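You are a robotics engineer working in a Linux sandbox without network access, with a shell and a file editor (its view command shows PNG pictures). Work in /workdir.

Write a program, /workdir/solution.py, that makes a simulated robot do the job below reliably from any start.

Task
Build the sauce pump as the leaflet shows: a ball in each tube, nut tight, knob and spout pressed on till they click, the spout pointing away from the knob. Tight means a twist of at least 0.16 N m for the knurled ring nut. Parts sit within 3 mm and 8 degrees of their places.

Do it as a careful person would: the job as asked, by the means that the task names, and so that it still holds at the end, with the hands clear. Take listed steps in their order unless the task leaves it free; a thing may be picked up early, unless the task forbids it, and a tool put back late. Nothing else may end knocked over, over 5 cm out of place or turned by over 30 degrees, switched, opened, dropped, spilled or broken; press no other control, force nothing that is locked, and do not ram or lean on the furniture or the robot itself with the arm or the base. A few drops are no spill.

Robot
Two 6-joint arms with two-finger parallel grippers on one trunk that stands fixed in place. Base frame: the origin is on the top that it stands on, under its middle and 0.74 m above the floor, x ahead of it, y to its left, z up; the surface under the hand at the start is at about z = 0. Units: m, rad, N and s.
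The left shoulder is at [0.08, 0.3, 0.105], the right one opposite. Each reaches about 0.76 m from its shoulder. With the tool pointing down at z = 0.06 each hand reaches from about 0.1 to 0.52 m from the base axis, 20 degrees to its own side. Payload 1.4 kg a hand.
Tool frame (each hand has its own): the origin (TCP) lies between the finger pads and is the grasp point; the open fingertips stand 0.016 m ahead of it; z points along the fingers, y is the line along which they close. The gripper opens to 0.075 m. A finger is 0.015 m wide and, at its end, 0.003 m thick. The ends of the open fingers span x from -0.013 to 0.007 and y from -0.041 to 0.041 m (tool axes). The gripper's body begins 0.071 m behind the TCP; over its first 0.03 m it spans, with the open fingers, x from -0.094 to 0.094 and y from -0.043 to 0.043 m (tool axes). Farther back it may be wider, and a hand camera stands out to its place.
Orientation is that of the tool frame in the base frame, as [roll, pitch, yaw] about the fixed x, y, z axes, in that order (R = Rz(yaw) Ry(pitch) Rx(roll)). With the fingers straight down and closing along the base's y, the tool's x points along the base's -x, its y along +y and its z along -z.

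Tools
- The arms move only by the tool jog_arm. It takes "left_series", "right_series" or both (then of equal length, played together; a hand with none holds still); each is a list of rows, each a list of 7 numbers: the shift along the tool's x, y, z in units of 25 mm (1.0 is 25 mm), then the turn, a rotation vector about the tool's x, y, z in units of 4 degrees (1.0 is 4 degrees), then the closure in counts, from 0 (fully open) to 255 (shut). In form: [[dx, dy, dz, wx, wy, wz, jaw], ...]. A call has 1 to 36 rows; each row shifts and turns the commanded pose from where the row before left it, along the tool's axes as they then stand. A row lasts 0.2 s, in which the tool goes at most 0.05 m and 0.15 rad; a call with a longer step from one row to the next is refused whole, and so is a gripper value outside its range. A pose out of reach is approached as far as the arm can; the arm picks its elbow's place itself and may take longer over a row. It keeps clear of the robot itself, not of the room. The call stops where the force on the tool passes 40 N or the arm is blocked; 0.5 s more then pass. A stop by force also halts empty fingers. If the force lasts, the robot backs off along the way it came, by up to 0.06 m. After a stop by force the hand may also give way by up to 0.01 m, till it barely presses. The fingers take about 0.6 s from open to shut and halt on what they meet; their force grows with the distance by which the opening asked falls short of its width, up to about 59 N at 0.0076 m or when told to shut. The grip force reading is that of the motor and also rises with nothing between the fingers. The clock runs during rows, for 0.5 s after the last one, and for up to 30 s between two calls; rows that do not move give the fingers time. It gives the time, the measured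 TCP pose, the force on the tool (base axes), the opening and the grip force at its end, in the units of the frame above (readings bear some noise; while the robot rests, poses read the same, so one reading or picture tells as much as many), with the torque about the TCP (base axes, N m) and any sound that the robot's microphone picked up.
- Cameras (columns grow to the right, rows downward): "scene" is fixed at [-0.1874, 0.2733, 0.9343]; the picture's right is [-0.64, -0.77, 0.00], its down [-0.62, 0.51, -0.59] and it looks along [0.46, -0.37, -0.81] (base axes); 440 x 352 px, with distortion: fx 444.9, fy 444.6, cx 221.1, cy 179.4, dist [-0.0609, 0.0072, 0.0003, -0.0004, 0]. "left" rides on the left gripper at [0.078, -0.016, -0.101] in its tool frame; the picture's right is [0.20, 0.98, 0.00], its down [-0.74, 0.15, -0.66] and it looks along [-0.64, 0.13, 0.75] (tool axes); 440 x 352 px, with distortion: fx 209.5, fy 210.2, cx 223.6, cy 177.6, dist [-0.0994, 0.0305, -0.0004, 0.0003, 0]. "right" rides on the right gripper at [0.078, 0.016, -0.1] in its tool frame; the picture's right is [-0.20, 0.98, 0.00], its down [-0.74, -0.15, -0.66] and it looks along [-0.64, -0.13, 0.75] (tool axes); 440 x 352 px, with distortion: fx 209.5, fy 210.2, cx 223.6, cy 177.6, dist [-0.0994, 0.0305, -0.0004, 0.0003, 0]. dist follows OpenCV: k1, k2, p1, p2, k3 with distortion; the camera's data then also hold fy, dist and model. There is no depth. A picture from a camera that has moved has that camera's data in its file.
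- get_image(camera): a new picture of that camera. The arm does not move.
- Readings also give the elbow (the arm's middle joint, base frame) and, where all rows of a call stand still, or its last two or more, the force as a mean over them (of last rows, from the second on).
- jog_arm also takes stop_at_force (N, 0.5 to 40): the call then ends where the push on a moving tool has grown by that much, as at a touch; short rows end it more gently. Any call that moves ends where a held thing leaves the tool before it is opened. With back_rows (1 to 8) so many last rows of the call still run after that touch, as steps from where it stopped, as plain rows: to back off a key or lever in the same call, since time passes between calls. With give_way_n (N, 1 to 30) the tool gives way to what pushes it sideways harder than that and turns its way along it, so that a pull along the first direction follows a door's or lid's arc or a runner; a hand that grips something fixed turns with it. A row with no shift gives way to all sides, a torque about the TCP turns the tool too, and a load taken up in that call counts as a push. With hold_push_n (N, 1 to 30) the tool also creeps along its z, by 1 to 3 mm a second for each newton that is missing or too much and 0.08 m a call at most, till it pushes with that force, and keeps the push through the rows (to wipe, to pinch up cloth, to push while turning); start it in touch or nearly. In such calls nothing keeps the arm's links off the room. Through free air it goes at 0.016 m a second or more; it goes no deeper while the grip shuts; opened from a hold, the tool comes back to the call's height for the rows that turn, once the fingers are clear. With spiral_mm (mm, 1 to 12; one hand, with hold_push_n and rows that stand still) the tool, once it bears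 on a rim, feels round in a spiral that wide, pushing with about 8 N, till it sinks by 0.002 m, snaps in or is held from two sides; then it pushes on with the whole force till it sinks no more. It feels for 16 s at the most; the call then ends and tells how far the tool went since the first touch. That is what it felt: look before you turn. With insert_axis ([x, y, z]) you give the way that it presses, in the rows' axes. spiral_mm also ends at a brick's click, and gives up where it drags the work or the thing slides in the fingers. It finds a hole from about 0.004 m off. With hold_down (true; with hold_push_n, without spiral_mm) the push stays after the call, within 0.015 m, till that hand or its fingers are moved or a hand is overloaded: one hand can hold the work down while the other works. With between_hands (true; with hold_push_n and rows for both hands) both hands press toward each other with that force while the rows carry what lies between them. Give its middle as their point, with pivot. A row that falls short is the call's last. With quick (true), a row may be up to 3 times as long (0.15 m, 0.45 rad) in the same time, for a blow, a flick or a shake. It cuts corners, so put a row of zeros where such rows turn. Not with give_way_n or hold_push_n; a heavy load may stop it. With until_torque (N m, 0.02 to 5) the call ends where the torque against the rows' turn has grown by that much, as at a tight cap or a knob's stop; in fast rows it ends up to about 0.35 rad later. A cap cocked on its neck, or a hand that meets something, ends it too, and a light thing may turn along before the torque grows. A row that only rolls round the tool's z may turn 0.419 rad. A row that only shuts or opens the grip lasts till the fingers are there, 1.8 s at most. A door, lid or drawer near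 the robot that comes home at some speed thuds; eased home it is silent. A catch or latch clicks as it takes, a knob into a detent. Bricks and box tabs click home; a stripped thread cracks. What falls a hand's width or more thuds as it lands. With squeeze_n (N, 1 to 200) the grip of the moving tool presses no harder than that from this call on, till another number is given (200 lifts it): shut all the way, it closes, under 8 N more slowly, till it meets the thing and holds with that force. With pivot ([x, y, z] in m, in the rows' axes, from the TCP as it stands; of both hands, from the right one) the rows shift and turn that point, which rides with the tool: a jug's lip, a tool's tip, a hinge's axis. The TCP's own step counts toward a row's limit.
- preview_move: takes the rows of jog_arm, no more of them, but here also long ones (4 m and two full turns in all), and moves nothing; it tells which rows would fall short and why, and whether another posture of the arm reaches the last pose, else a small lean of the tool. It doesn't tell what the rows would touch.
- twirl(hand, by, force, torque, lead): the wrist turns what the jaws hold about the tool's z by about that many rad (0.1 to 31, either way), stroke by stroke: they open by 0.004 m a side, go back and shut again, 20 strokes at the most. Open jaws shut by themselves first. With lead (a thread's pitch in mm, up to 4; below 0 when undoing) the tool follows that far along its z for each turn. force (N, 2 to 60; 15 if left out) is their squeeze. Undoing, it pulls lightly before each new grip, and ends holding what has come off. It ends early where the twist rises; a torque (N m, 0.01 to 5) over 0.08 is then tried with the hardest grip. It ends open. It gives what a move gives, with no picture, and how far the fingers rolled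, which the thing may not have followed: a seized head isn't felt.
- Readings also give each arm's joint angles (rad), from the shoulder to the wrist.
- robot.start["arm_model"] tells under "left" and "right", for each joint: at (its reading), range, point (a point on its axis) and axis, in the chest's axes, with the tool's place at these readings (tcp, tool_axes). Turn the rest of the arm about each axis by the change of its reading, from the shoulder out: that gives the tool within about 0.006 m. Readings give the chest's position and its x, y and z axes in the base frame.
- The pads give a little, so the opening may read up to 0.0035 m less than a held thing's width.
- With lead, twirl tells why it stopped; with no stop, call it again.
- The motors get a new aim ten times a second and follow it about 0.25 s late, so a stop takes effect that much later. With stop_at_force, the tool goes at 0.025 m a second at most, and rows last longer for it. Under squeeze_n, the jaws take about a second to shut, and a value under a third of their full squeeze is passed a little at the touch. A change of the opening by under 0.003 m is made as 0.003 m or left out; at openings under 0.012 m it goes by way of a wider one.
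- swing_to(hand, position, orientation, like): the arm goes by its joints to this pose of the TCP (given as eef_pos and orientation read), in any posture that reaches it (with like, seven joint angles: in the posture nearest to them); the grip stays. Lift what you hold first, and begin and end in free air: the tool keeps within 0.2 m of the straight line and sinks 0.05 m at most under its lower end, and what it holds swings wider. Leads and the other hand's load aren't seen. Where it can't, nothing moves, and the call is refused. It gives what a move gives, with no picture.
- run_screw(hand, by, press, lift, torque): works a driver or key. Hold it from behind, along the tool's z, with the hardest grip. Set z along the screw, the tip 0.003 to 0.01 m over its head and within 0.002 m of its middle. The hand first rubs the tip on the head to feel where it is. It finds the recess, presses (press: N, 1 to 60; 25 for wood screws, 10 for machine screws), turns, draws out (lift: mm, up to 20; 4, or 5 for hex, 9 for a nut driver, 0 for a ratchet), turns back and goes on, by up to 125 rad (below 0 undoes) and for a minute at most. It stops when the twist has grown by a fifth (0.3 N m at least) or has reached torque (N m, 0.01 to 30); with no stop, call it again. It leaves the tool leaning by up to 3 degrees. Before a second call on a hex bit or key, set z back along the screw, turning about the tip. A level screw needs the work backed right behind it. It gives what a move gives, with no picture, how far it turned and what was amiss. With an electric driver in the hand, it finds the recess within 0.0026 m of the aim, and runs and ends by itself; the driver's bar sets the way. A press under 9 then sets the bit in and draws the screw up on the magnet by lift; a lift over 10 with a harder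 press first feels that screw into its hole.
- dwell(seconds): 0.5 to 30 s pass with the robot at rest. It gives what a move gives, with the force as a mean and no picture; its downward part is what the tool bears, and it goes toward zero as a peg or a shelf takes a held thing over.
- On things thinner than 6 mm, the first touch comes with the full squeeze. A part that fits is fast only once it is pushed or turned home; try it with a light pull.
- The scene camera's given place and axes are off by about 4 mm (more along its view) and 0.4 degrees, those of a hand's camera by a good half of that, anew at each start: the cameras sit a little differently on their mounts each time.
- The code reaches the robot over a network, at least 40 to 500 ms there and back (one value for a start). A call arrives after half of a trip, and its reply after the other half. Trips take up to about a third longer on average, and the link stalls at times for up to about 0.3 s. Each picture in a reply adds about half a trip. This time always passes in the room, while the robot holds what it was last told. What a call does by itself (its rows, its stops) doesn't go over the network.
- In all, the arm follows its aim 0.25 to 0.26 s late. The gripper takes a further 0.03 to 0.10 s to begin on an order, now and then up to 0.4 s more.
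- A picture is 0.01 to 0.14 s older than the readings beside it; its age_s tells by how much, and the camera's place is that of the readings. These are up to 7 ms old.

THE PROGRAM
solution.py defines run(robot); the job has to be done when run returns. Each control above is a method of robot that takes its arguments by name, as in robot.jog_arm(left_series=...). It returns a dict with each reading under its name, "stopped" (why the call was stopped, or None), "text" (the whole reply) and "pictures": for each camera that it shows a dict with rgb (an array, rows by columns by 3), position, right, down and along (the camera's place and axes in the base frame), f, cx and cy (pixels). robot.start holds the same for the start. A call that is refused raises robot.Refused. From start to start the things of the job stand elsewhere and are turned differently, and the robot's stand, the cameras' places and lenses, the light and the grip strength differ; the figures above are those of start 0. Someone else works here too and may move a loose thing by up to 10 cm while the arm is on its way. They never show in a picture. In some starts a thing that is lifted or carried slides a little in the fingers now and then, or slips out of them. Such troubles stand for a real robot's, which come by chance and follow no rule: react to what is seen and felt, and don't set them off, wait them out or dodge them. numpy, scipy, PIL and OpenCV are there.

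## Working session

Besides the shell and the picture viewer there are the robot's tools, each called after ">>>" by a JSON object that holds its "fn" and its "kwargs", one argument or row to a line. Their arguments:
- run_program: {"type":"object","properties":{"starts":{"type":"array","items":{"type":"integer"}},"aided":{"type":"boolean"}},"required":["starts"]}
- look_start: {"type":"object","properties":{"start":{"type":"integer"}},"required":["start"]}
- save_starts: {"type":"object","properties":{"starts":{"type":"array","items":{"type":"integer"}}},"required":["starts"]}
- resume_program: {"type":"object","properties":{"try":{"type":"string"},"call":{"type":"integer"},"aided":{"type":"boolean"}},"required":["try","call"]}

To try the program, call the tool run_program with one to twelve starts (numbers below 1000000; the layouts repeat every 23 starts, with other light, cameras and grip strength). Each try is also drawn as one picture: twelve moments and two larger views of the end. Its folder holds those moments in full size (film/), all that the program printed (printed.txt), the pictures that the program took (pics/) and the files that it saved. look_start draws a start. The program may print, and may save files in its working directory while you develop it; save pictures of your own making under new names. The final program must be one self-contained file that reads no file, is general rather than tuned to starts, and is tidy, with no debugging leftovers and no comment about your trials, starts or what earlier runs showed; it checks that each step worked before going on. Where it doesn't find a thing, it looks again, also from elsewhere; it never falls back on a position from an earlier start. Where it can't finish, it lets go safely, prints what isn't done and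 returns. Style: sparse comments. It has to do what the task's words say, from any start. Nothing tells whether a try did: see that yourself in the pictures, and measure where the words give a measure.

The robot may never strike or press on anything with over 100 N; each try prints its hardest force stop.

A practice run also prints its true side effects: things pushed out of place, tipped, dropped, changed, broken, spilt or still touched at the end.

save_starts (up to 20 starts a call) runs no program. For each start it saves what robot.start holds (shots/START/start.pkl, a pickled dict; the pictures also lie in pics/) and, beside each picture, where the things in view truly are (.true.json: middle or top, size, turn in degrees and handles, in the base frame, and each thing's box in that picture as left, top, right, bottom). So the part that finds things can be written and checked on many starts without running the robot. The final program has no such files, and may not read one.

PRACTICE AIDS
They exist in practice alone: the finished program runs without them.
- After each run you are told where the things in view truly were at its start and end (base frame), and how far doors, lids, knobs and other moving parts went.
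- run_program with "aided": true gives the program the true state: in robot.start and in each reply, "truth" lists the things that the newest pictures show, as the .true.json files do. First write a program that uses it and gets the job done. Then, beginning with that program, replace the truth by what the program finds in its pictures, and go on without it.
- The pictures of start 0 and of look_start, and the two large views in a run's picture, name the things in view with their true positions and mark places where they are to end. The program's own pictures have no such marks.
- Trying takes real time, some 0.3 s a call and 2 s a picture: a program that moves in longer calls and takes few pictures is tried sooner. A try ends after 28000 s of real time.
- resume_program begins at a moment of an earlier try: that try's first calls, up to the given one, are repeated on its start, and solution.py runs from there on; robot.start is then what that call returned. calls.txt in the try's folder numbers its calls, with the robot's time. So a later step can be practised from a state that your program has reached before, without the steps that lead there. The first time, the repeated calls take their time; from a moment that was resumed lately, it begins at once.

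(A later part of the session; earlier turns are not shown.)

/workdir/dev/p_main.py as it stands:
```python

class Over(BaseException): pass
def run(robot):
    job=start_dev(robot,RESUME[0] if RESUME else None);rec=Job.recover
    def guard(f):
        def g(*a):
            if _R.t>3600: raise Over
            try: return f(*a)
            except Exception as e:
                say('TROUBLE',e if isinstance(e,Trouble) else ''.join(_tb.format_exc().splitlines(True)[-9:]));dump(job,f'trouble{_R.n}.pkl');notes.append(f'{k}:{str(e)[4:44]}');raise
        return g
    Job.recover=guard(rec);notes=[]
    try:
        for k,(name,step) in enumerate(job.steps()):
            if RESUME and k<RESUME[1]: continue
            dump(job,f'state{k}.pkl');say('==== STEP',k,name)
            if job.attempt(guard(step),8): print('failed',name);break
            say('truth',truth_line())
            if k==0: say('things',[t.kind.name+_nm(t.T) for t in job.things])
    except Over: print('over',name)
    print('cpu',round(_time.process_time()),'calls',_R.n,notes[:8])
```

```bash
cd /workdir && ls && wc -l src/* && cat build.sh && cat mk.sh && cat dev/_t.py
```

```text
build.sh
dev
mk.sh
pics
runs
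shots
solution.py
src
start0
v
   119 src/10_geometry.py
   101 src/20_shapes.py
   137 src/30_parts.py
   265 src/40_arm.py
   270 src/50_view.py
   208 src/60_belief.py
   161 src/70_room.py
   405 src/80_find.py
   493 src/85_hands.py
   370 src/90_job.py
  2529 total
#!/bin/bash
# build.sh [dev files...]: concatenates src into solution.py (and dev/core.py for offline use)
cd /workdir; cat src/*.py > dev/core.py; cat dev/core.py "$@" > solution.py
#!/bin/bash
# mk.sh [run-folder step]: dev build, optionally resuming from a saved state
cd /workdir; if [ -n "$1" ]; then echo "RESUME=('/workdir/runs/$1/state$2.pkl',$2)" > dev/_r.py; grep "STEP $2 " runs/$1/dev.txt; else echo "RESUME=None" > dev/_r.py; fi
./build.sh dev/log.py dev/trace.py dev/_r.py ${MAIN:-dev/p_main.py}
from pl import *
import pickle
def upto(n,k):
    j=setup(n)
    for name,step in j.steps()[1:k]:
        try: step()
        except (ValueError,IndexError): pass
    return j
```

```bash
cd /workdir && cat src/85*
```

```text
# ---------------------------------------------------------------- handling things

TIPS = np.array([[0.006, 0, 0.016], [-0.009, 0, 0.016], [-0.02, 0, 0]])
FLANKS = np.array([[-0.096, 0, -0.054], [0.097, 0, -0.09]])  # the ends of the fingers' webs, and the camera
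HOVER = 0.05
HOPS = np.array([(0, 0), (0, 0), (2.2, 0), (-2.2, 0), (0, 2), (0, -2), (4.2, 0), (-4.2, 0)]) / 1000
WIGGLES = [(0.0015, 0, 0, 2), (0.0025, 0, 0.1, 3), (0.001, 0.07, 0, 4), (0.003, 0.1, 0.1, 4)]  # radius, tilt, twist, push
TIGHT = 0.36  # N m at the wrist; well over what is asked, since the reading is rough


class Seat:
    """Where a part is to go: poses in the frame of a base thing, each with a cost.

    It comes down from `clear` above them and meets a close fit at `entry`, round the top of `guide` if there is one.
    """

    def __init__(self, base, T, entry, clear=None, cost=0.0, guide=None, tolerance=0.0008):
        self.tolerance, self.aside = tolerance, np.zeros(2)
        self.base, self.T, self.entry, self.clear, self.guide = base, T, entry, clear or entry, guide
        self.cost = cost + np.zeros(len(T))

    def poses(self):
        return self.T if self.base is None else self.base.T @ self.T


class Grasps:
    """Ways to grip a kind: the tool's poses in its frame, the holds and the costs."""

    def __init__(self, T, holds, cost):
        self.T, self.holds, self.cost = T, holds, cost
        self.widths, self.weak = np.array([hold.width for hold in holds]), np.array([hold.weak for hold in holds], bool)

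    @classmethod
    def lying(cls, kind, T, ground):
        """The grasps of a thing at T; ground gives the height of what is under given points."""
        rows = []
        for hold in kind.holds:
            frame = T @ hold.frame
            level = np.arctan2(-frame[2, 1], -frame[2, 0]) if abs(frame[2, 2]) < 0.97 and not hold.flat else 0.0
            a = grid(level + all_round(2 if hold.flat else 24), np.radians(np.arange(-150, 151, 5 if hold.flat else 7.5)))
            G = about(2, a[:, 0]) @ about(1, np.pi + a[:, 1]) @ shift(hold.aside)
            W = frame @ G
            down = np.maximum(-W[:, 2, 2], 0.1)
            tips = put(W, np.vstack([TIPS + [0, y * (hold.width / 2 + 0.003), 0] for y in (-1, 1)]))
            depth = np.maximum((ground(tips).max(1) + 0.001 - put(W, TIPS)[..., 2].min(1)) / down, hold.deepest)
            depth = np.maximum(depth, (-hold.below - put(G, TIPS)[..., 2].min(1)) / np.maximum(-G[:, 2, 2], 0.3))
            swing = (np.cross(put(T, kind.shape.middle) - frame[:3, 3], UP) * W[:, :3, 1]).sum(1)
            cost = hold.cost + 1.5 * (1 - down) + 4 * abs(W[:, 2, 1]) + 150 * kind.mass * abs(swing) + (depth / 0.012) ** 4
            flanks = put(W @ shift(z=-depth), FLANKS)[..., 2].min(1) - 0.045 * abs(W[:, 2, 1])
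            good = (down > 0.45) & (abs(W[:, 2, 1]) < 0.55) & (depth < 0.0135) & (flanks > 0.004)
            rows.append(((hold.frame @ G @ shift(z=-depth))[good], np.full(good.sum(), hold), cost[good]))
        return cls(*(np.concatenate(part) for part in zip(*rows)))


def strain(arm, poses, least=0.05):
    """A cost for the arm's taking all of these poses of the tool, and its joint readings at them."""
    q = np.array([arm.solve(T, exact=False) for T in poses])
    room, fold = leeway(q).min(0), (q[0, ..., 4] - np.pi / 2) ** 2
    cost = 0.06 / np.maximum(room, 0.01) + 0.5 * (fold + fold ** 2) + 0.4 * q[0, ..., 1].clip(0) ** 2
    cost = cost + 3 * np.maximum(poses[0][..., 2, :3] @ arm.mount[:3, 2] + 0.4, 0)  # a level view tells little
    for mishap in arm.mishaps:
        cost = cost + 1.5 * np.exp(-(size(q[1] - mishap) / 0.5) ** 2)
    return np.where(room > least, cost, np.inf), q


def over(T, height):
    return shift(z=height) @ T


class Planner(Scout):
    """Chooses the arm, the grasp and the place."""

    def pick_costs(self, arm, thing, T, grasps, check=True):
        """The cost of each grasp of the thing if it lay at T, and the opening that it leaves room for."""
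        W = T[..., None, :, :] @ grasps.T
        cost, q = strain(arm, [W, W @ shift(z=-HOVER), over(W, 0.03)])
        cost, opening = cost + grasps.cost, np.zeros(cost.shape)
        if check:
            clearance, best = self.obstacles(arm, {thing: T}, parked=True), np.full(len(cost), np.inf)
            for spare, risk in ((0.02, 0), (0.012, 0.7), (0.007, 2)):
                i = np.flatnonzero(np.isfinite(cost) & (best > 0.3 + risk))
                if len(i):
                    exact, wide = arm.solve(W[i]), grasps.widths[i] + spare
                    room = np.minimum(clearance(exact, wide, tips=0.008), clearance((exact + q[1, i]) / 2, wide, tips=0.008))
                    tight = np.where(room > -0.001, 0.01 / np.maximum(room + 0.002, 0.001) - 0.85 + risk, np.inf)
                    opening[i], best[i] = np.where(tight < best[i], wide, opening[i]), np.minimum(best[i], tight)
            cost = cost + best
        return cost, opening

    def seat_costs(self, arm, thing, seat, grasps, least=0.06):
        """The cost of each pose of a seat with each grasp, and a function that adds to it for want of room."""
        W = seat.poses()[:, None] @ grasps.T
        cost, q = strain(arm, [W, over(W, seat.clear + 0.012)], least)
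        cost = cost + seat.cost[:, None] + 1.5 * (1 + W[..., 2, 2]) + np.where(grasps.weak & (seat.base is not None), np.inf, 0)
        clearance = self.obstacles(arm, {thing: None}, parked=True)

        def checked(m, g):
            room = clearance(arm.solve(over(W[m, g], 0.003)), grasps.widths[g] + 0.008, tips=0.008)
            room = np.minimum(room, clearance(q[1, m, g], grasps.widths[g]))
            return np.where(room > 0, cost[m, g] + 0.002 / np.maximum(room, 0.001), np.inf)

        return cost, checked

    def best_place(self, arm, thing, seat, grasps, extra, least=0.06):
        """The cheapest pair of a seat's pose and a grasp that leaves the hand clear: cost and both indices."""
        cost, checked = self.seat_costs(arm, thing, seat, grasps, least)
        total, best = cost + extra, (np.inf, 0, 0)
        order = np.argsort(total.ravel())[:min(np.isfinite(total).sum(), 1500)]
        for first in range(0, len(order), 60):
            m, g = np.unravel_index(order[first:first + 60], total.shape)
            if total[m[0], g[0]] > best[0] - 0.1:
                break
            value = checked(m, g) + extra[g]
            best = min(best, (value.min(), m[value.argmin()], g[value.argmin()]))
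        return best

    def rests_for(self, thing):
        """The rests in which a thing can be set down: the one that it had, and else standing."""
        kind, T = thing.kind, thing.T if thing.hand is None else thing.lay
        if not kind.lathed:
            T = kind.rests[(kind.rests[:, 2, :3] @ T[2, :3]).argmax()]
        rests = [T] if kind is SPOUT else [np.eye(4)] + [T] * bool(T[2, 2] < 0.6)
        return [shift(*-put(T, kind.shape.middle)[:2], -put(T, kind.corners)[:, 2].min()) @ T for T in rests]

    def spare_places(self, thing, T):
        """Free places on the table for a thing in the rest T."""
        spots = RANDOM.uniform([0.16, -0.55, 0], [0.5, 0.4, 0], (900, 3))
        M = pose(spots) @ about(2, RANDOM.uniform(0, 2 * np.pi, len(spots))) @ T
        taken = cKDTree(np.vstack([put(t.where(), t.kind.points)[:, :2] for t in self.things if t is not thing]
                                  + [circle(0.1, 0, x, y)[:, :2] for x, y in ((0, 0), (0.06, 0.3), (0.06, -0.3))]))
        P = put(M, thing.kind.corners)
        room = taken.query(P[..., :2], distance_upper_bound=0.07)[0].clip(0, 0.07).min(1)
        room = np.minimum(room, taken.query(spots[:, :2])[0] - 0.7 * size(P - spots[:, None])[..., :2].min(1))
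        good = np.flatnonzero((room > 0.02) & self.on_table(P).all(1) & (self.before_wall(spots) > 0.22))[:150]
        return Seat(None, M[good], 0, 0.02, 0.03 / room[good], tolerance=0.002)

    def seating(self, arm, thing, seat, grasps):
        """For each grasp, about the least that it costs to take the thing into its seat."""
        cost, checked = self.seat_costs(arm, thing, seat, grasps)
        least = np.full(len(grasps.T), np.inf)
        for m in np.argsort(cost, 0)[:8]:
            g = np.flatnonzero(cost[m, np.arange(len(m))] < least - 0.5)
            if len(g):
                least[g] = np.minimum(least[g], checked(m[g], g))
        return least

    def plan(self, thing, seat):
        """The next leg of the cheapest way into the seat: arm, grasp, hold, opening, seat and the index of its pose."""
        arms = [arm for arm in self.arms if arm.usable]
        if thing.hand is None:
            grasps, least = Grasps.lying(thing.kind, thing.T, self.ground), 0.06
            picks = {arm: self.pick_costs(arm, thing, thing.T, grasps) for arm in arms}
        else:
            grasps, least = Grasps(inv(thing.T)[None], [thing.hold], 0), 0.015
            picks = {thing.hand: (np.zeros(1), np.zeros(1))}

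        def leg(to):
            places = [(*self.best_place(arm, thing, to, grasps, cost, least), arm) for arm, (cost, _) in picks.items()]
            cost, m, g, arm = min(places, key=lambda place: place[0])
            return cost, arm, grasps.T[g], grasps.holds[g], picks[arm][1][g], to, m

        options = [leg(seat)]
        for rest in self.rests_for(thing) if options[0][0] > (6 if thing.hand is None else 20) else []:
            spare, again = self.spare_places(thing, rest), Grasps.lying(thing.kind, rest, lambda P: 0 * P[..., 2])
            ends, own, tried = {arm: self.seating(arm, thing, seat, again) for arm in arms}, spare.cost + 0.5, set()

            def onward(T, check):
                costs = [self.pick_costs(arm, thing, T, again, check)[0] + end for arm, end in ends.items()]
                return np.min(costs, (0, -1), initial=40)

            spare.cost = own + onward(spare.T, False)
            for _ in range(6):
                option = leg(spare)
                if option[-1] in tried or not np.isfinite(option[0]):
                    break
                tried.add(option[-1])
                spare.cost[option[-1]] = own[option[-1]] + onward(spare.T[option[-1]], True) - 0.5
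            options.append(leg(spare))
        best = min(options, key=lambda option: option[0])
        if not np.isfinite(best[0]):
            thing.missed_in = self.views[-1] if thing.hand is None else None
            raise Trouble(f"no hand can take the {thing.kind.name} to its place")
        return best[1:]

    def best_way(self, thing, W, cost, opening):
        """The best of the ways W for a hand to come to a thing and move it: its cost, the arm and its index."""
        best = np.inf, None, None
        for arm in (each for each in self.arms if each.usable):
            with_it, without = (self.obstacles(arm, moved, parked=True) for moved in ({}, {thing: None}))
            effort, q = strain(arm, [W, W @ shift(z=-0.025)])
            total = np.where((abs(np.diff(q[0], axis=1)) < 0.5).all((1, 2)), effort.mean(1) + cost, np.inf)
            i = np.argsort(total)[:min(np.isfinite(total).sum(), 400)]
            if len(i):
                near = np.minimum(*(with_it(arm.solve(T), opening) for T in (W[i, 0], W[i, 0] @ shift(z=-0.025))))
                for k, room in list(zip(i[near > 0.002], near[near > 0.002]))[:60]:
                    room = min(room, without(arm.solve(W[k]), opening).min())
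                    if room > 0.002 and total[k] + 0.008 / room < best[0]:
                        best = total[k] + 0.008 / room, arm, k
        return best

    def round_grip(self, thing, stand, angle):
        """The best arm, hold and tool's poses in the frame stand, to grip an upright thing and turn it by this angle."""
        options = []
        for hold in thing.kind.turning:
            a = grid(all_round(2 if hold.flat else 48), np.radians(np.arange(-60, 61, 6)),
                     np.radians(np.arange(-24, 25, 8) if hold.flat else [0]))
            G = hold.frame @ about(0, a[:, 2]) @ about(2, a[:, 0]) @ about(1, np.pi + a[:, 1]) @ shift(hold.aside, 0, -hold.deepest)
            pads = np.vstack([(FINGER_BALLS[:, :3] + [0, hold.width / 2, 0]) * [1, y, 1] for y in (-1, 1)])
            free = (cKDTree(thing.kind.points).query(put(G, pads))[0] - np.tile(FINGER_BALLS[:, 3], 2)).min(1) > -0.0008
            G = about(2, np.linspace(0, angle, int(abs(angle) / 0.13) + 1)) @ G[free, None]
            cost, arm, k = self.best_way(thing, stand @ G, abs(a[free]) @ [0, 3, 5] + hold.cost, hold.width + 0.02)
            options += [(cost, arm, hold, G[k])] if arm else []
        return min(options, key=lambda option: option[0], default=(0, None, None, None))[1:]

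    def round_push(self, thing, stand, angle):
        """The best arm and tool's poses in the frame stand, to swing the spout's pipe round with the shut fingers."""
        a = grid(all_round(12), np.radians([15, 30, 45]), all_round(12), [0, 0.6])
        turns = np.linspace(-0.5 * np.sign(angle), angle - 0.25 * np.sign(angle), int(abs(angle) / 0.08) + 5)
        tips = pose(put(about(2, turns), np.array([0.05, 0, 0.056])))
        leans = about(2, a[:, :1] + a[:, 3:] * turns) @ (about(1, np.pi + a[:, 1]) @ about(2, a[:, 2]))[:, None]
        G = tips @ leans @ shift(z=-0.016)
        _, arm, k = self.best_way(thing, stand @ G, 3 * a[:, 1], 0.0)
        return arm, G[k]

    def within_reach(self, thing):
        grasps = Grasps.lying(thing.kind, thing.T, self.ground)
        return any((self.pick_costs(arm, thing, thing.T, grasps)[0] < 7).any() for arm in self.arms if arm.usable)

    def way_to_drag(self, lid):
        """The best arm and tool's poses, just above the lid, to drag it toward a shoulder with the shut fingertips."""
        spots = put(lid.T, grid([-0.063, 0.063], [-0.038, 0, 0.038], [0.008]))
        a = grid(np.arange(len(spots)), [-0.3, 0.3], [-0.3, 0, 0.3], np.radians(np.arange(30, 65, 5)), all_round(12))
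        spots = spots[a[:, 0].astype(int)]
        out = unit((spots - np.outer(a[:, 1], [0, 1, 0]) - [0.06, 0, 0]) * [1, 1, 0])
        leans = about(2, np.arctan2(out[:, 1], out[:, 0]) + a[:, 2]) @ about(1, np.pi - a[:, 3]) @ about(2, a[:, 4])
        lowest = put(leans, TIPS)[np.arange(len(a)), put(leans, TIPS)[..., 2].argmin(1)]
        W = pose((spots - lowest)[:, None] - out[:, None] * np.linspace(0, 0.1, 15)[:, None]) @ leans[:, None]
        _, arm, k = self.best_way(lid, W, 2 * a[:, 3] + 20 * ((spots - lid.T[:3, 3]) * out).sum(1), 0.0)
        if arm is None:
            raise Trouble("the lid is out of reach")
        return arm, W[k]


class Hands(Planner):
    """Picks things up and puts them into their seats."""

    def __init__(self, robot):
        super().__init__(robot)
        self.intent = None  # the arm and the posture that the latest move to some work was meant for

    def sight(self, arm, thing):
        """Makes sure that a thing is where it is thought to be, give or take a little."""
        there, view, turns = self.look(arm, thing), self.views[-1], thing.kind is not BALL
        if thing.hand is not None:
            spans = [0.004, 0, 0.004, 0.03 * turns, 0.15 * turns, 0.05 * turns]
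            return self.refit(view, [thing], spans, thing.contact, 0.13, 0.011) or there
        return thing in self.built and self.follow_pump() or there

    def follow_pump(self):
        """Tells whether the newest view shows that the crock has been pushed, and keeps up with it."""
        pushed = self.refit(self.views[-1], self.pump(), [0.007, 0.007, 0, 0, 0, 0.12], margin=0.05)
        if pushed:
            self.built[0].missed_in = None
        return pushed

    def unsettle(self):
        """Allows for the crock having been pushed a little, with all that is in it."""
        self.loosen(self.pump(), [0.001, 0.001, 0, 0, 0, 0.015])
        for thing in self.pump()[1:]:
            self.loosen([thing], [0.0004, 0.0004, 0.0002, 0.004, 0.004, 0.006 * (not thing.kind.lathed)])
        for thing in self.pump()[2:]:
            for x in LID_HOLES if thing.kind is LID else [0]:
                self.tie(thing, put(thing.T, np.array([x, 0, 0])), self.built[1])

    def tie(self, thing, P, body, play=0.0012):
        """Makes use of the point P of a thing being on the axis of one of the body's tubes."""
        x, _, z = put(inv(body.T), P)
        Q = put(body.T, np.array([BIG_TUBE if x < 0 else SMALL_TUBE, 0, z]))
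        A = lever(P - thing.T[:3, 3]) @ self.slopes(thing) - lever(Q - body.T[:3, 3]) @ self.slopes(body)
        self.update(A[:2], np.eye(2) / play ** 2, (Q - P)[:2] / play ** 2)

    def watch(self, place):
        """Stops the work if a thing is missing that may now be in the way at this place."""
        for thing in self.things:
            if thing.missed_in and size((thing.T[:3, 3] - place)[:2]) < 0.25:
                raise Trouble(f"the {thing.kind.name} has moved")

    def go_to(self, arm, T):
        self.park(self.other(arm))
        self.intent = arm, arm.solve(T)
        self.travel(arm, self.intent[1])

    def come_over(self, arm, thing, T, opening):
        arm.jaw, planned = 255 * (1 - opening / OPEN), thing.T
        self.go_to(arm, T)
        if not self.sight(arm, thing) and thing not in self.built:
            thing.miss(self.views[-1])
        self.watch(planned[:3, 3])
        if size(gap(planned, thing.T)[:3]) > 0.008:
            raise Trouble(f"the {thing.kind.name} is not quite where it was")

    def pick(self, arm, thing, G, hold, opening):
        self.come_over(arm, thing, thing.T @ G @ shift(z=-HOVER), opening)
        if self.obstacles(arm)(arm.solve(thing.T @ G)[None], opening, tips=0.008)[0] < -0.002:
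            raise Trouble(f"there is no room to grip the {thing.kind.name}")
        self.touch_up(arm, thing, lambda: thing.T @ G @ shift(z=-0.022), 0.002)
        self.touch_up(arm, thing, lambda: thing.T @ G, 0.0013)
        posts = np.vstack([put(t.T, t.kind.points) for t in self.built]) - thing.T[:3, 3]
        self.grip(arm, thing, G, hold)
        for board in self.all_of(BOARD):
            self.loosen([board], np.multiply(resting(0.001, 0.006), size(board.T[:3, 3] - thing.lay[:3, 3]) < 0.17))
        arm.trail = []
        arm.drive(arm.line(over(arm.frames(arm.goal)[3], posts[size(posts[:, :2]) < 0.015, 2].max(initial=0.02) + 0.01), 0.008))
        arm.trail = []
        self.check_hold(arm)

    def touch_up(self, arm, thing, goal, tolerance):
        """Goes to a pose near the thing, till a look from there agrees."""
        for _ in range(3):
            arm.reach(goal(), tolerance)
            if thing.hand is None:
                self.look(arm, thing)
                thing.missed_in = None
            else:
                self.check_hold(arm)
            self.watch(arm.tool()[:3, 3])
            if size(gap(arm.tool(), goal())[:3]) < 1.4 * tolerance:
                break

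    def grip(self, arm, thing, G, hold):
        tool = arm.tool()
        arm.set_jaw(0, thing.kind.squeeze)
        if abs(arm.width - hold.width + 0.0015) > 0.004:
            self.release(arm, hold.width + 0.02)
            thing.missed_in = self.views[-1]
            raise Trouble(f"the fingers missed the {thing.kind.name}")
        meant = inv(G) @ hold.frame
        T = nudge(meant, gap(meant, inv(tool) @ thing.T @ hold.frame) * [1, 0, 1, 0, 1, 0]) @ inv(hold.frame)
        thing.lay, thing.hand, thing.hold, thing.contact, arm.held = thing.T, arm, hold, meant[:3, 3], thing
        droop = 0.01 + 0.3 * thing.kind.mass * (thing not in self.built)
        spans = [0.0012, 0.0003, 0.0012] + [0 if thing.kind is BALL else turn for turn in (droop, droop + 0.02, droop)]
        self.reset(thing, T, spans, thing.contact)

    def has_hold(self, arm):
        return arm.width > max(arm.held.hold.width - 0.007, 0.0006)

    def check_hold(self, arm):
        if not self.has_hold(arm):
            raise Trouble(f"the {arm.held.kind.name} has slipped out")
        self.sight(arm, arm.held)

    def release(self, arm, opening):
        thing = arm.held
        if thing is not None:
            T, thing.hand, arm.held = thing.where(), None, None
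            self.reset(thing, T, np.repeat([0.002, 0.03 * (thing.kind is not BALL)], 3))
            arm.bias = arm.bias / 2
        arm.set_jaw(opening)

    def withdraw(self, arm, far=HOVER):
        """Backs the open hand off along its fingers, as far as the arm can."""
        start = arm.frames(arm.goal)[3]
        path = arm.solve(start @ shift(z=-np.arange(0.01, far + 0.005, 0.01)))
        path = path[np.cumprod(leeway(path) > 0) > 0]
        if len(path):
            arm.drive(path)
        arm.trail = []

    def aligned(self, arm, seat, index, height):
        """The tool's pose that has the held thing so high over its seat."""
        thing, T = arm.held, seat.poses()[index]
        if seat.guide is not None:
            top = put(seat.guide.T, 2 * seat.guide.kind.shape.middle)
            T = shift(*(top - T[:3, 3])[:2] * np.clip(height / seat.entry, 0, 1)) @ T
        return shift(*seat.aside, height) @ T @ inv(thing.T)

    def lower(self, arm, seat, index):
        """Brings the held thing over its seat, feels it into the fit and lets it down."""
        seat.aside = np.zeros(2)
        self.go_to(arm, self.aligned(arm, seat, index, seat.clear + 0.012))
        for k, hop in enumerate(HOPS):
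            self.check_hold(arm)
            planned = seat.poses()[index]
            if seat.base is not None and self.follow_pump() and size(gap(planned, seat.poses()[index])[:3]) > 0.012:
                raise Trouble("the crock is not quite where it was")
            self.watch(planned[:3, 3])
            if k == 0 and seat.clear > seat.entry + 0.01:
                self.touch_up(arm, arm.held, lambda: self.aligned(arm, seat, index, seat.clear + 0.006), 0.002)
            seat.aside = about(2, yaw(arm.tool()))[:2, :2] @ hop
            self.touch_up(arm, arm.held, lambda: self.aligned(arm, seat, index, seat.entry + 0.005), seat.tolerance)
            if self.sink(arm, seat, index, max(seat.entry - 0.007, 0), 0.003) and self.sink(arm, seat, index, 0, 0.006):
                return
            arm.drive(arm.line(self.aligned(arm, seat, index, seat.entry + 0.008), 0.005), shake=1.0)
            self.unsettle()
        raise Trouble(f"the {arm.held.kind.name} does not go in")

    def height(self, arm, seat, index):
        return arm.held.where()[2, 3] - seat.poses()[index][2, 3]

    def sink(self, arm, seat, index, to, slack):
        """Lets the held thing down to a height over its seat, and wiggles it where it catches."""
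        for wiggle in WIGGLES + [None]:
            left = self.height(arm, seat, index)
            while left > to + 0.001:
                heights = np.linspace(left, max(to, left - 0.016), 7)[1:]
                arm.drive(arm.solve(np.array([self.aligned(arm, seat, index, h) for h in heights])), shake=1.5)
                left = self.height(arm, seat, index)
                if heights[-1] == to or left > heights[-1] + 0.007:
                    break
            if left < to + slack or (not seat.entry and left < 0.006):
                return True
            if wiggle and seat.entry:
                self.wiggle(arm, self.aligned(arm, seat, index, left - 0.001), *wiggle)
        return False

    def wiggle(self, arm, T, radius, tilt, twist, push):
        """Circles, rocks and twists the held thing about its foot under a light push, till it drops."""
        foot, height = shift(*put(T @ arm.held.T, 0.006 * UP)), arm.held.where()[2, 3]
        a, swell = np.linspace(0, 3 * np.pi, 18), np.sin(np.linspace(0.3, np.pi, 18)) ** 0.5
        ring, small = swell * [np.cos(a), np.sin(a)], min((0.06 / arm.held.kind.shape.radius) ** 2, 1)
        x = np.c_[radius * ring.T, 0 * a, small * tilt * ring.T, small * twist * swell * np.sin(a * 4 / 3)]
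        path = arm.solve(nudge(foot, x) @ inv(foot) @ T)
        for part in np.array_split(path[leeway(path) > -0.03], 2):
            if len(part) and arm.held.where()[2, 3] > height - 0.007:
                arm.drive(part, arm.effort(part, -push * UP, arm.held.T[:3, 3]), shake=1.5)

    def bring(self, thing, seat):
        """Takes a thing to its seat, by way of the table if it needs another grip, and keeps hold of it there."""
        for _ in range(8):
            arm, G, hold, opening, to, index = self.plan(thing, seat)
            if thing.hand is None:
                self.pick(arm, thing, G, hold, opening)
                continue
            self.lower(arm, to, index)
            if to is seat:
                return arm, index
            self.leave(arm)
            self.watch(thing.T[:3, 3])
        raise Trouble(f"the {thing.kind.name} does not come into a good grip")

    def put_down(self, arm):
        thing = arm.held
        grasp = Grasps(inv(thing.T)[None], [thing.hold], 0)
        for fall, rest in itertools.product((0, 0.004, 0.008, 0.015), self.rests_for(thing)[::-1]):
            spare = self.spare_places(thing, over(rest, fall))
            cost, index, _ = self.best_place(arm, thing, spare, grasp, np.zeros(1), 0.015)
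            if np.isfinite(cost):
                self.lower(arm, spare, index)
                return self.leave(arm)
        raise Trouble(f"there is no room for the {thing.kind.name}")

    def leave(self, arm):
        """Lets go of a thing that has been set on the table."""
        thing = arm.held
        self.release(arm, thing.hold.width + 0.02)
        self.withdraw(arm)
        self.rest(thing, over(thing.T, -put(thing.T, thing.kind.corners)[:, 2].min()), 0.003)
        if not self.sight(arm, thing):
            thing.miss(self.views[-1])

    def swivel(self, arm, angle):
        """Turns the held thing about its upright axis."""
        axis, turns = shift(*arm.held.where()[:3, 3]), np.linspace(0, angle, int(abs(angle) / 0.07) + 2)[1:]
        path = arm.solve(axis @ about(2, turns) @ inv(axis) @ arm.frames(arm.goal)[3])
        if (leeway(path) < -0.02).any():
            raise Trouble(f"the {arm.name} arm does not reach")
        arm.drive(path, shake=1.0)

    def stroke(self, arm, path, twist):
        """Turns along the path, pressing lightly, till the twist is high. Tells whether it was, and how far it got."""
        lead, done, width = arm.effort(path, -5 * UP, np.zeros(3)), 0, arm.width
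        while done < len(path) - 1 and twist <= TIGHT and arm.width > width - 0.002:
            part = slice(done + 1, done + (2 if twist > 0.18 else 4))
            arm.drive(path[part], lead[part])
            done += len(path[part])
            twist = STIFFNESS[5] * (-arm.side * (arm.aim - lead[done] - arm.q)[5] - FRICTION[5])
        arm.drive(arm.q)
        return twist > TIGHT, done

    def clicked(self):
        return any(sound in arm.heard for arm in self.arms for sound in ("snap", "click"))

    def press(self, arm):
        """Pushes the held thing straight down, ever harder, till it clicks."""
        start, point, force = arm.frames(arm.goal)[3], arm.held.T[:3, 3], 0
        while force < 38 and not self.clicked():
            force += 3
            path = arm.solve(over(start, np.full(4, put(arm.tool(), point)[2] - put(start, point)[2])))
            arm.drive(path, arm.effort(path, -force * UP, point), shake=1.0)
        path = np.linspace(arm.goal, arm.solve(over(start, -0.002)), 6)
        arm.drive(path, arm.effort(path, np.outer(np.linspace(-force, 0, 6), UP), point))
```

```bash
cd /workdir && cat src/90*
```

```text
# ---------------------------------------------------------------- the job

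ANY_WAY = about(2, all_round(24))
# Where the parts' feet come to rest, above that of the body.
BALL_SEAT, SPRING_SEAT, PLUNGER_SEAT, LID_SEAT = 0.016, 0.032, 0.082, CROCK_TOP - CROCK_FLOOR
NUT_START, NUT_SEAT, COLLAR_SEAT, KNOB_SEAT, SPOUT_SEAT = 0.123, 0.114, 0.138, 0.186, 0.113
ROD_TOP = PLUNGER_SEAT + 0.115


class Job(Hands):
    def one(self, kind):
        return self.all_of(kind)[0]

    def loose(self, kind):
        """The one of a kind that is in a hand, or else any that is not built in yet."""
        return max((t for t in self.all_of(kind) if t not in self.built), key=lambda t: t.hand is not None)

    def recover(self, failures):
        """Gets the hands out of whatever they are in, and finds what is missing."""
        for arm in self.arms:
            thing = arm.held
            lost = thing is not None and not self.has_hold(arm)
            if lost:
                place = thing.where()[:3, 3]
                thing.hand = arm.held = None
                self.reset(thing, shift(*place[:2], -1), resting(0))
            if arm.usable:
                with contextlib.suppress(Trouble):
                    arm.retrace()
            if lost:
                arm.jaw = 0.0
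                self.look(arm)
                thing.missed_in = self.views[-1]
        for thing in sorted(self.things, key=lambda t: (t.kind is not CROCK) + RANDOM.random()):
            if thing.missed_in:
                with contextlib.suppress(Trouble if thing.kind is BOARD else ()):
                    self.refind(thing)
                thing.missed_in = None
        for arm in self.arms:
            if arm.held is not None and failures:
                self.park(arm)
                self.check_hold(arm)
                if failures % 3 == 0:
                    self.put_down(arm)

    def refind(self, thing):
        since = thing.missed_in
        with contextlib.suppress(Trouble):
            if thing.T[2, 3] > -0.5 and self.look_over(thing, thing.T):
                return thing.blind_spots.append(since.T[:3, 3])
        riders, before = self.built[1:] if thing.kind is CROCK else [], thing.T
        self.things = [t for t in self.things if t not in riders]
        try:
            self.locate(thing, since, (thing.T[:3, 3], 0.13))
        finally:
            self.things += riders
        if thing.kind is CROCK:
            thing.T = thing.T @ about(2, np.pi * (before[:3, 0] @ thing.T[:3, 0] < 0))
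            for rider in riders:
                self.reset(rider, thing.T @ inv(before) @ rider.T, resting(0.003, 0.03 * (not rider.kind.lathed)))

    def fit_in(self, thing, seat, spare):
        arm, index = self.bring(thing, seat)
        self.release(arm, thing.hold.width + spare)
        self.withdraw(arm)
        self.unsettle()
        return arm, index

    def build_in(self, thing, seat, drop=0.001, spare=0.012):
        """Puts a thing into its seat, where it is to sink by drop once it is let go, and sees that it has."""
        arm, index = self.fit_in(thing, seat, spare)
        turn, votes, seen_at = 0.05 * (not thing.kind.lathed), [], None

        def assume_seated():
            self.reset(thing, over(seat.poses()[index], -drop), [0.0015, 0.0015, 0.001, 0.01, 0.01, turn])

        while len(votes) < 4 and -2 < sum(votes) < 1:
            assume_seated()
            self.built.append(thing)
            try:
                there = self.look_over(thing, thing.T) if votes else self.sight(arm, thing)
            finally:
                self.built.remove(thing)
            middle = put(thing.T, thing.kind.shape.middle)
            there = self.refit(self.views[-1], [thing], [0.002, 0.002, 0.006, 0.08, 0.08, 3 * turn], middle) or there
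            off = gap(over(seat.poses()[index], -drop), thing.T)
            if there is None or off[2] < -0.005:
                votes.append(0)
            elif there and off[2] < 0.006 and size(off[:2]) < 0.007 and lean(thing.T) < 0.1:
                votes.append(1)
            else:
                votes.append(-1)
                seen_at = thing.T if there else seen_at
        if votes[-1] < 1:
            assume_seated()
        if sum(votes) < 0:
            if seen_at is None:
                thing.missed_in = self.views[-1]
            else:
                self.reset(thing, seen_at, np.repeat([0.002, 0.03], 3))
            raise Trouble(f"the {thing.kind.name} is not in its place")
        self.built.append(thing)
        self.unsettle()

    def on_body(self, x, z, entry, turns=ANY_WAY, **options):
        """A seat at x and z of the body, whose fit begins at the height entry."""
        return Seat(self.one(BODY), shift(x, 0, z) @ turns, entry - z, **options)

    def body(self):
        crock = self.one(CROCK)
        self.built[:] = [crock]
        T = shift(z=CROCK_FLOOR) @ about(2, np.array([0, np.pi]))
        outward = (crock.T @ T)[:, :2, 0] @ unit(crock.T[:2, 3] - [0.06, -0.3])
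        self.build_in(self.one(BODY), Seat(crock, T, 0.025, LID_SEAT, 0.5 * (1 - outward), tolerance=0.0012), 0)

    def peer(self, x):
        """Looks straight down into the tube at x of the body. Returns the view, unless something is in the way."""
        mouth, options = put(self.one(BODY).T, np.array([x, 0, TUBE_TOP])), []
        for arm in (each for each in self.arms if each.usable):
            cameras = self.outlooks(arm, mouth[None], 0.15, 0.2, 20000)[1]
            cameras[:, :3, 3] = mouth + np.outer(RANDOM.uniform(0.12, 0.2, len(cameras)), UP)
            uv = arm.first_view.lens(put(inv(cameras), mouth))
            cameras = cameras[(abs(uv - [220, 85]) < [150, 50]).all(1)]
            q = arm.solve(cameras @ inv(arm.eye()))
            q = q[leeway(q) > 0.05]
            q = q[np.argsort(size((q - arm.q) * SWEEP) + RANDOM.uniform(0, 0.05, len(q)))]
            i = self.first_clear(arm, q, 0.015)
            if i is not None:
                options.append((size((q[i] - arm.q) * SWEEP) + arm.parked, arm, q[i]))
        if options:
            _, arm, q = min(options, key=lambda option: option[0])
            self.park(self.other(arm))
            self.travel(arm, q, settle=True)
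            self.sight(arm, self.one(BODY))
            view, eye = self.views[-1], put(inv(self.one(BODY).T), self.views[-1].T[:3, 3])
            if size(eye[:2] - [x, 0]) < 0.008 and view.sees(view.project(mouth + circle(0.012, 0))).all():
                return view

    def tube_holds(self, kind, x):
        """The floor of a tube is far brighter than its wall, till a ball or the spring's coils hide it."""
        big, verdicts = x == BIG_TUBE, []
        for _ in range(4):
            with contextlib.suppress(Trouble):
                view = self.peer(x)
                if view is None:
                    continue

                def brightness(radii, heights, percentile=50):
                    P = np.vstack([circle(r, z, x * 1000) for r, z in grid(radii, heights)]) / 1000
                    return np.percentile(pick(view.rgb, view.project(put(self.one(BODY).T, P))).mean(1), percentile)

                floor = brightness([1, 2.5, 4], [16]) if kind is BALL else brightness([11, 12], [70, 80], 75)
                verdicts.append(floor / brightness([14.8 if big else 7.8], [90, 100, 110]) < (4.0 if big else 2.5))
                if verdicts[-1] or len(verdicts) == 2:
                    break
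        return any(verdicts) or not verdicts

    def drop_in(self, kind, x, z):
        thing = self.loose(kind)
        self.fit_in(thing, self.on_body(x, z, TUBE_TOP, tolerance=0.0013), 0.008)
        self.reset(thing, over(thing.T, -1), resting(0))
        if not self.tube_holds(kind, x):
            thing.missed_in = self.views[-1]
            raise Trouble(f"the {kind.name} is not in its tube")
        self.things.remove(thing)

    def first_ball(self):
        self.drop_in(BALL, BIG_TUBE, TUBE_TOP)

    def second_ball(self):
        self.drop_in(BALL, SMALL_TUBE, TUBE_TOP)

    def spring(self):
        self.drop_in(SPRING, BIG_TUBE, TUBE_TOP - 0.025)

    def plunger(self):
        self.build_in(self.one(PLUNGER), self.on_body(BIG_TUBE, PLUNGER_SEAT + 0.006, TUBE_TOP), 0.006)

    def draw_near(self, lid):
        arm, W = self.way_to_drag(lid)
        G = inv(lid.T) @ W
        self.come_over(arm, lid, W[0] @ shift(z=-0.025), 0.0)
        self.touch_up(arm, lid, lambda: lid.T @ G[0], 0.002)
        path = np.pad(arm.solve(over(lid.T @ G, -0.006)), ((5, 5), (0, 0)), "edge")
        push = np.pad(np.full(len(G), 6.0), 5, "linear_ramp")
        arm.drive(path, arm.effort(path, -np.outer(push, UP), 0.016 * UP))
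        lid.T = shift(*(W[-1] - W[0])[:3, 3]) @ lid.T
        self.withdraw(arm)
        self.look(arm)
        self.locate(lid, self.views[-1], (lid.T[:3, 3], 0.13))

    def lid(self):
        lid = self.one(LID)
        for _ in range(3):
            if lid.hand is None and size(lid.T[:2, 3] - self.one(CROCK).T[:2, 3]) > 0.15 and not self.within_reach(lid):
                self.draw_near(lid)
        self.build_in(lid, self.on_body(0, LID_SEAT + 0.001, TUBE_TOP, np.eye(4)[None], clear=ROD_TOP - LID_SEAT))

    def nut(self):
        z = NUT_START + 0.004
        seat = self.on_body(BIG_TUBE, z, ROD_TOP - 0.014, clear=ROD_TOP - z, guide=self.one(PLUNGER))
        self.build_in(self.one(NUT), seat, 0.004)

    def tighten(self):
        nut, body = self.one(NUT), self.one(BODY)

        def stand():
            return shift(*put(body.T, np.array([BIG_TUBE, 0, TUBE_TOP]))[:2], nut.T[2, 3])

        for span in (90, 45):
            arm, _, G = self.round_grip(nut, stand(), -np.radians(span))
            if arm:
                break
        else:
            raise Trouble("no hand can turn the nut")
        self.come_over(arm, nut, stand() @ G[0] @ shift(z=-0.025), 0.068)
        firm = 0
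        for _ in range(1800 // span):
            self.touch_up(arm, nut, lambda: stand() @ G[0], 0.0015)
            try:
                arm.set_jaw(0, 30)
                if abs(arm.width - 0.046) > 0.004:
                    raise Trouble("the fingers missed the nut")
                tight, done = self.stroke(arm, arm.solve(stand() @ G), 0.2 * firm)
            finally:
                arm.trail = []
                arm.set_jaw(0.068)
                self.unsettle()
                self.loosen([nut], [0, 0, 0.001, 0, 0, 0])
            firm = firm + 1 if tight else 0
            if firm == 2:
                break
            arm.drive(arm.solve(stand() @ G[done::-2]))
        self.withdraw(arm)
        self.sight(arm, nut)
        if firm < 2 or nut.T[2, 3] - body.T[2, 3] > (NUT_START + NUT_SEAT) / 2:
            raise Trouble("the nut does not come down tight")

    def collar(self):
        z = COLLAR_SEAT + 0.013 * sum(t.kind is COLLAR for t in self.built)
        self.build_in(self.loose(COLLAR), self.on_body(BIG_TUBE, z + 0.003, ROD_TOP, guide=self.one(PLUNGER)), 0.003, 0.01)

    def hush(self):
        for arm in self.arms:
            arm.heard = ""

    def knob(self):
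        self.hush()
        self.build_in(self.one(KNOB), self.on_body(BIG_TUBE, KNOB_SEAT + 0.001, ROD_TOP, guide=self.one(PLUNGER)))

    def spout(self):
        self.hush()
        turns = np.radians(np.arange(-130, 131, 10))
        seat = self.on_body(SMALL_TUBE, SPOUT_SEAT + 0.001, TUBE_TOP, about(2, turns), cost=0.3 * abs(turns))
        self.build_in(self.one(SPOUT), seat, spare=0.01)

    def inspect(self, thing):
        """Sees from above which way a thing points that may have swung round on its post."""
        for turn in (0.2, 0.3, 0.6, 1.5):
            self.loosen([thing], [0, 0, 0.001, 0, 0, turn])
            if self.look_over(thing, thing.T) or self.observe(self.views[-1], [thing], 5).get(thing):
                if self.P[(self.slots[thing][5],) * 2] < 0.03 ** 2:
                    return
        raise Trouble(f"the {thing.kind.name} is not to be seen in its place")

    def swing(self, thing, angle):
        """Pushes the spout's pipe round by about this angle, or by as much of it as a hand can."""

        def stand():
            return shift(*thing.T[:3, 3]) @ about(2, yaw(thing.T))

        for part in (1, 0.5, 0.25):
            arm, G = self.round_push(thing, stand(), part * angle)
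            if arm:
                break
        else:
            raise Trouble(f"no hand can swing the {thing.kind.name} round")
        self.come_over(arm, thing, stand() @ G[0] @ shift(z=-0.025), 0.0)
        self.touch_up(arm, thing, lambda: stand() @ G[0], 0.002)
        arm.drive(arm.solve(stand() @ G[1:]), shake=1.0)
        thing.T = thing.T @ about(2, part * angle)
        self.withdraw(arm)
        self.unsettle()

    def push_home(self, thing):
        """Turns a thing that sits loosely on its post to the way the body points, if it has a way, and presses it on."""
        has_way = not thing.kind.lathed

        def lack():
            return has_way * float(yaw(inv(thing.where()) @ self.one(BODY).T))

        def stand():
            return shift(*thing.T[:3, 3]) @ about(2, has_way * yaw(thing.T))

        for _ in range(8):
            if has_way:
                self.inspect(thing)
            if self.clicked():
                if abs(lack()) > np.radians(8):
                    raise Spoilt(f"the {thing.kind.name} has clicked on askew")
                return
            arm, hold, G = self.round_grip(thing, stand(), lack()) if abs(lack()) < 0.4 else (None, None, None)
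            if arm is None and abs(lack()) < 0.05:
                raise Trouble(f"no hand can grip the {thing.kind.name} in its place")
            if arm is None:
                self.swing(thing, lack())
                continue
            self.come_over(arm, thing, stand() @ G[0] @ shift(z=-0.025), hold.width + 0.02)
            self.touch_up(arm, thing, lambda: stand() @ G[0], 0.0015)
            try:
                self.grip(arm, thing, inv(thing.T) @ stand() @ G[0], hold)
                for _ in range(3):
                    if abs(lack()) > 0.025:
                        self.swivel(arm, lack())
                        self.unsettle()
                        self.look(arm)
                        self.follow_pump()
                if abs(lack()) < 0.06:
                    self.press(arm)
            finally:
                self.release(arm, hold.width + 0.02)
                self.withdraw(arm)
                self.unsettle()
        raise Trouble(f"the {thing.kind.name} does not click on as it should")

    def clear_hands(self):
        for arm in self.arms:
            if arm.held is not None:
                self.put_down(arm)
            self.park(arm)

    def steps(self):
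        return [("finding the parts", self.survey), ("body in the crock", self.body),
                ("ball in the big tube", self.first_ball), ("ball in the small tube", self.second_ball),
                ("spring", self.spring), ("plunger", self.plunger), ("lid", self.lid), ("nut on", self.nut),
                ("nut tight", self.tighten), ("first collar", self.collar), ("second collar", self.collar),
                ("knob on", self.knob), ("knob clicked", lambda: self.push_home(self.one(KNOB))),
                ("spout on", self.spout), ("spout turned and clicked", lambda: self.push_home(self.one(SPOUT))),
                ("hands clear", self.clear_hands)]

    def attempt(self, step, times=12):
        """Tries a step till it works, shunning postures that have failed. Returns what went wrong if it never does."""
        for arm in self.arms:
            arm.mishaps = []
        for failures in range(times):
            self.intent = None
            try:
                self.recover(failures)
                return step()
            except Spoilt as error:
                return error
            except Exception as error:
                trouble = error
                if self.intent:
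                    self.intent[0].mishaps.append(self.intent[1])
        return trouble


def run(robot):
    job = Job(robot)
    steps = job.steps()
    for k, (_, step) in enumerate(steps):
        trouble = job.attempt(step)
        if trouble:
            print(f"Stopped: {trouble}. Not done: {', '.join(name for name, _ in steps[k:-1]) or 'hands clear'}.")
            for thing in job.things:
                thing.missed_in = None
            job.attempt(job.clear_hands, 3)
            return
    print("The pump is built.")
```

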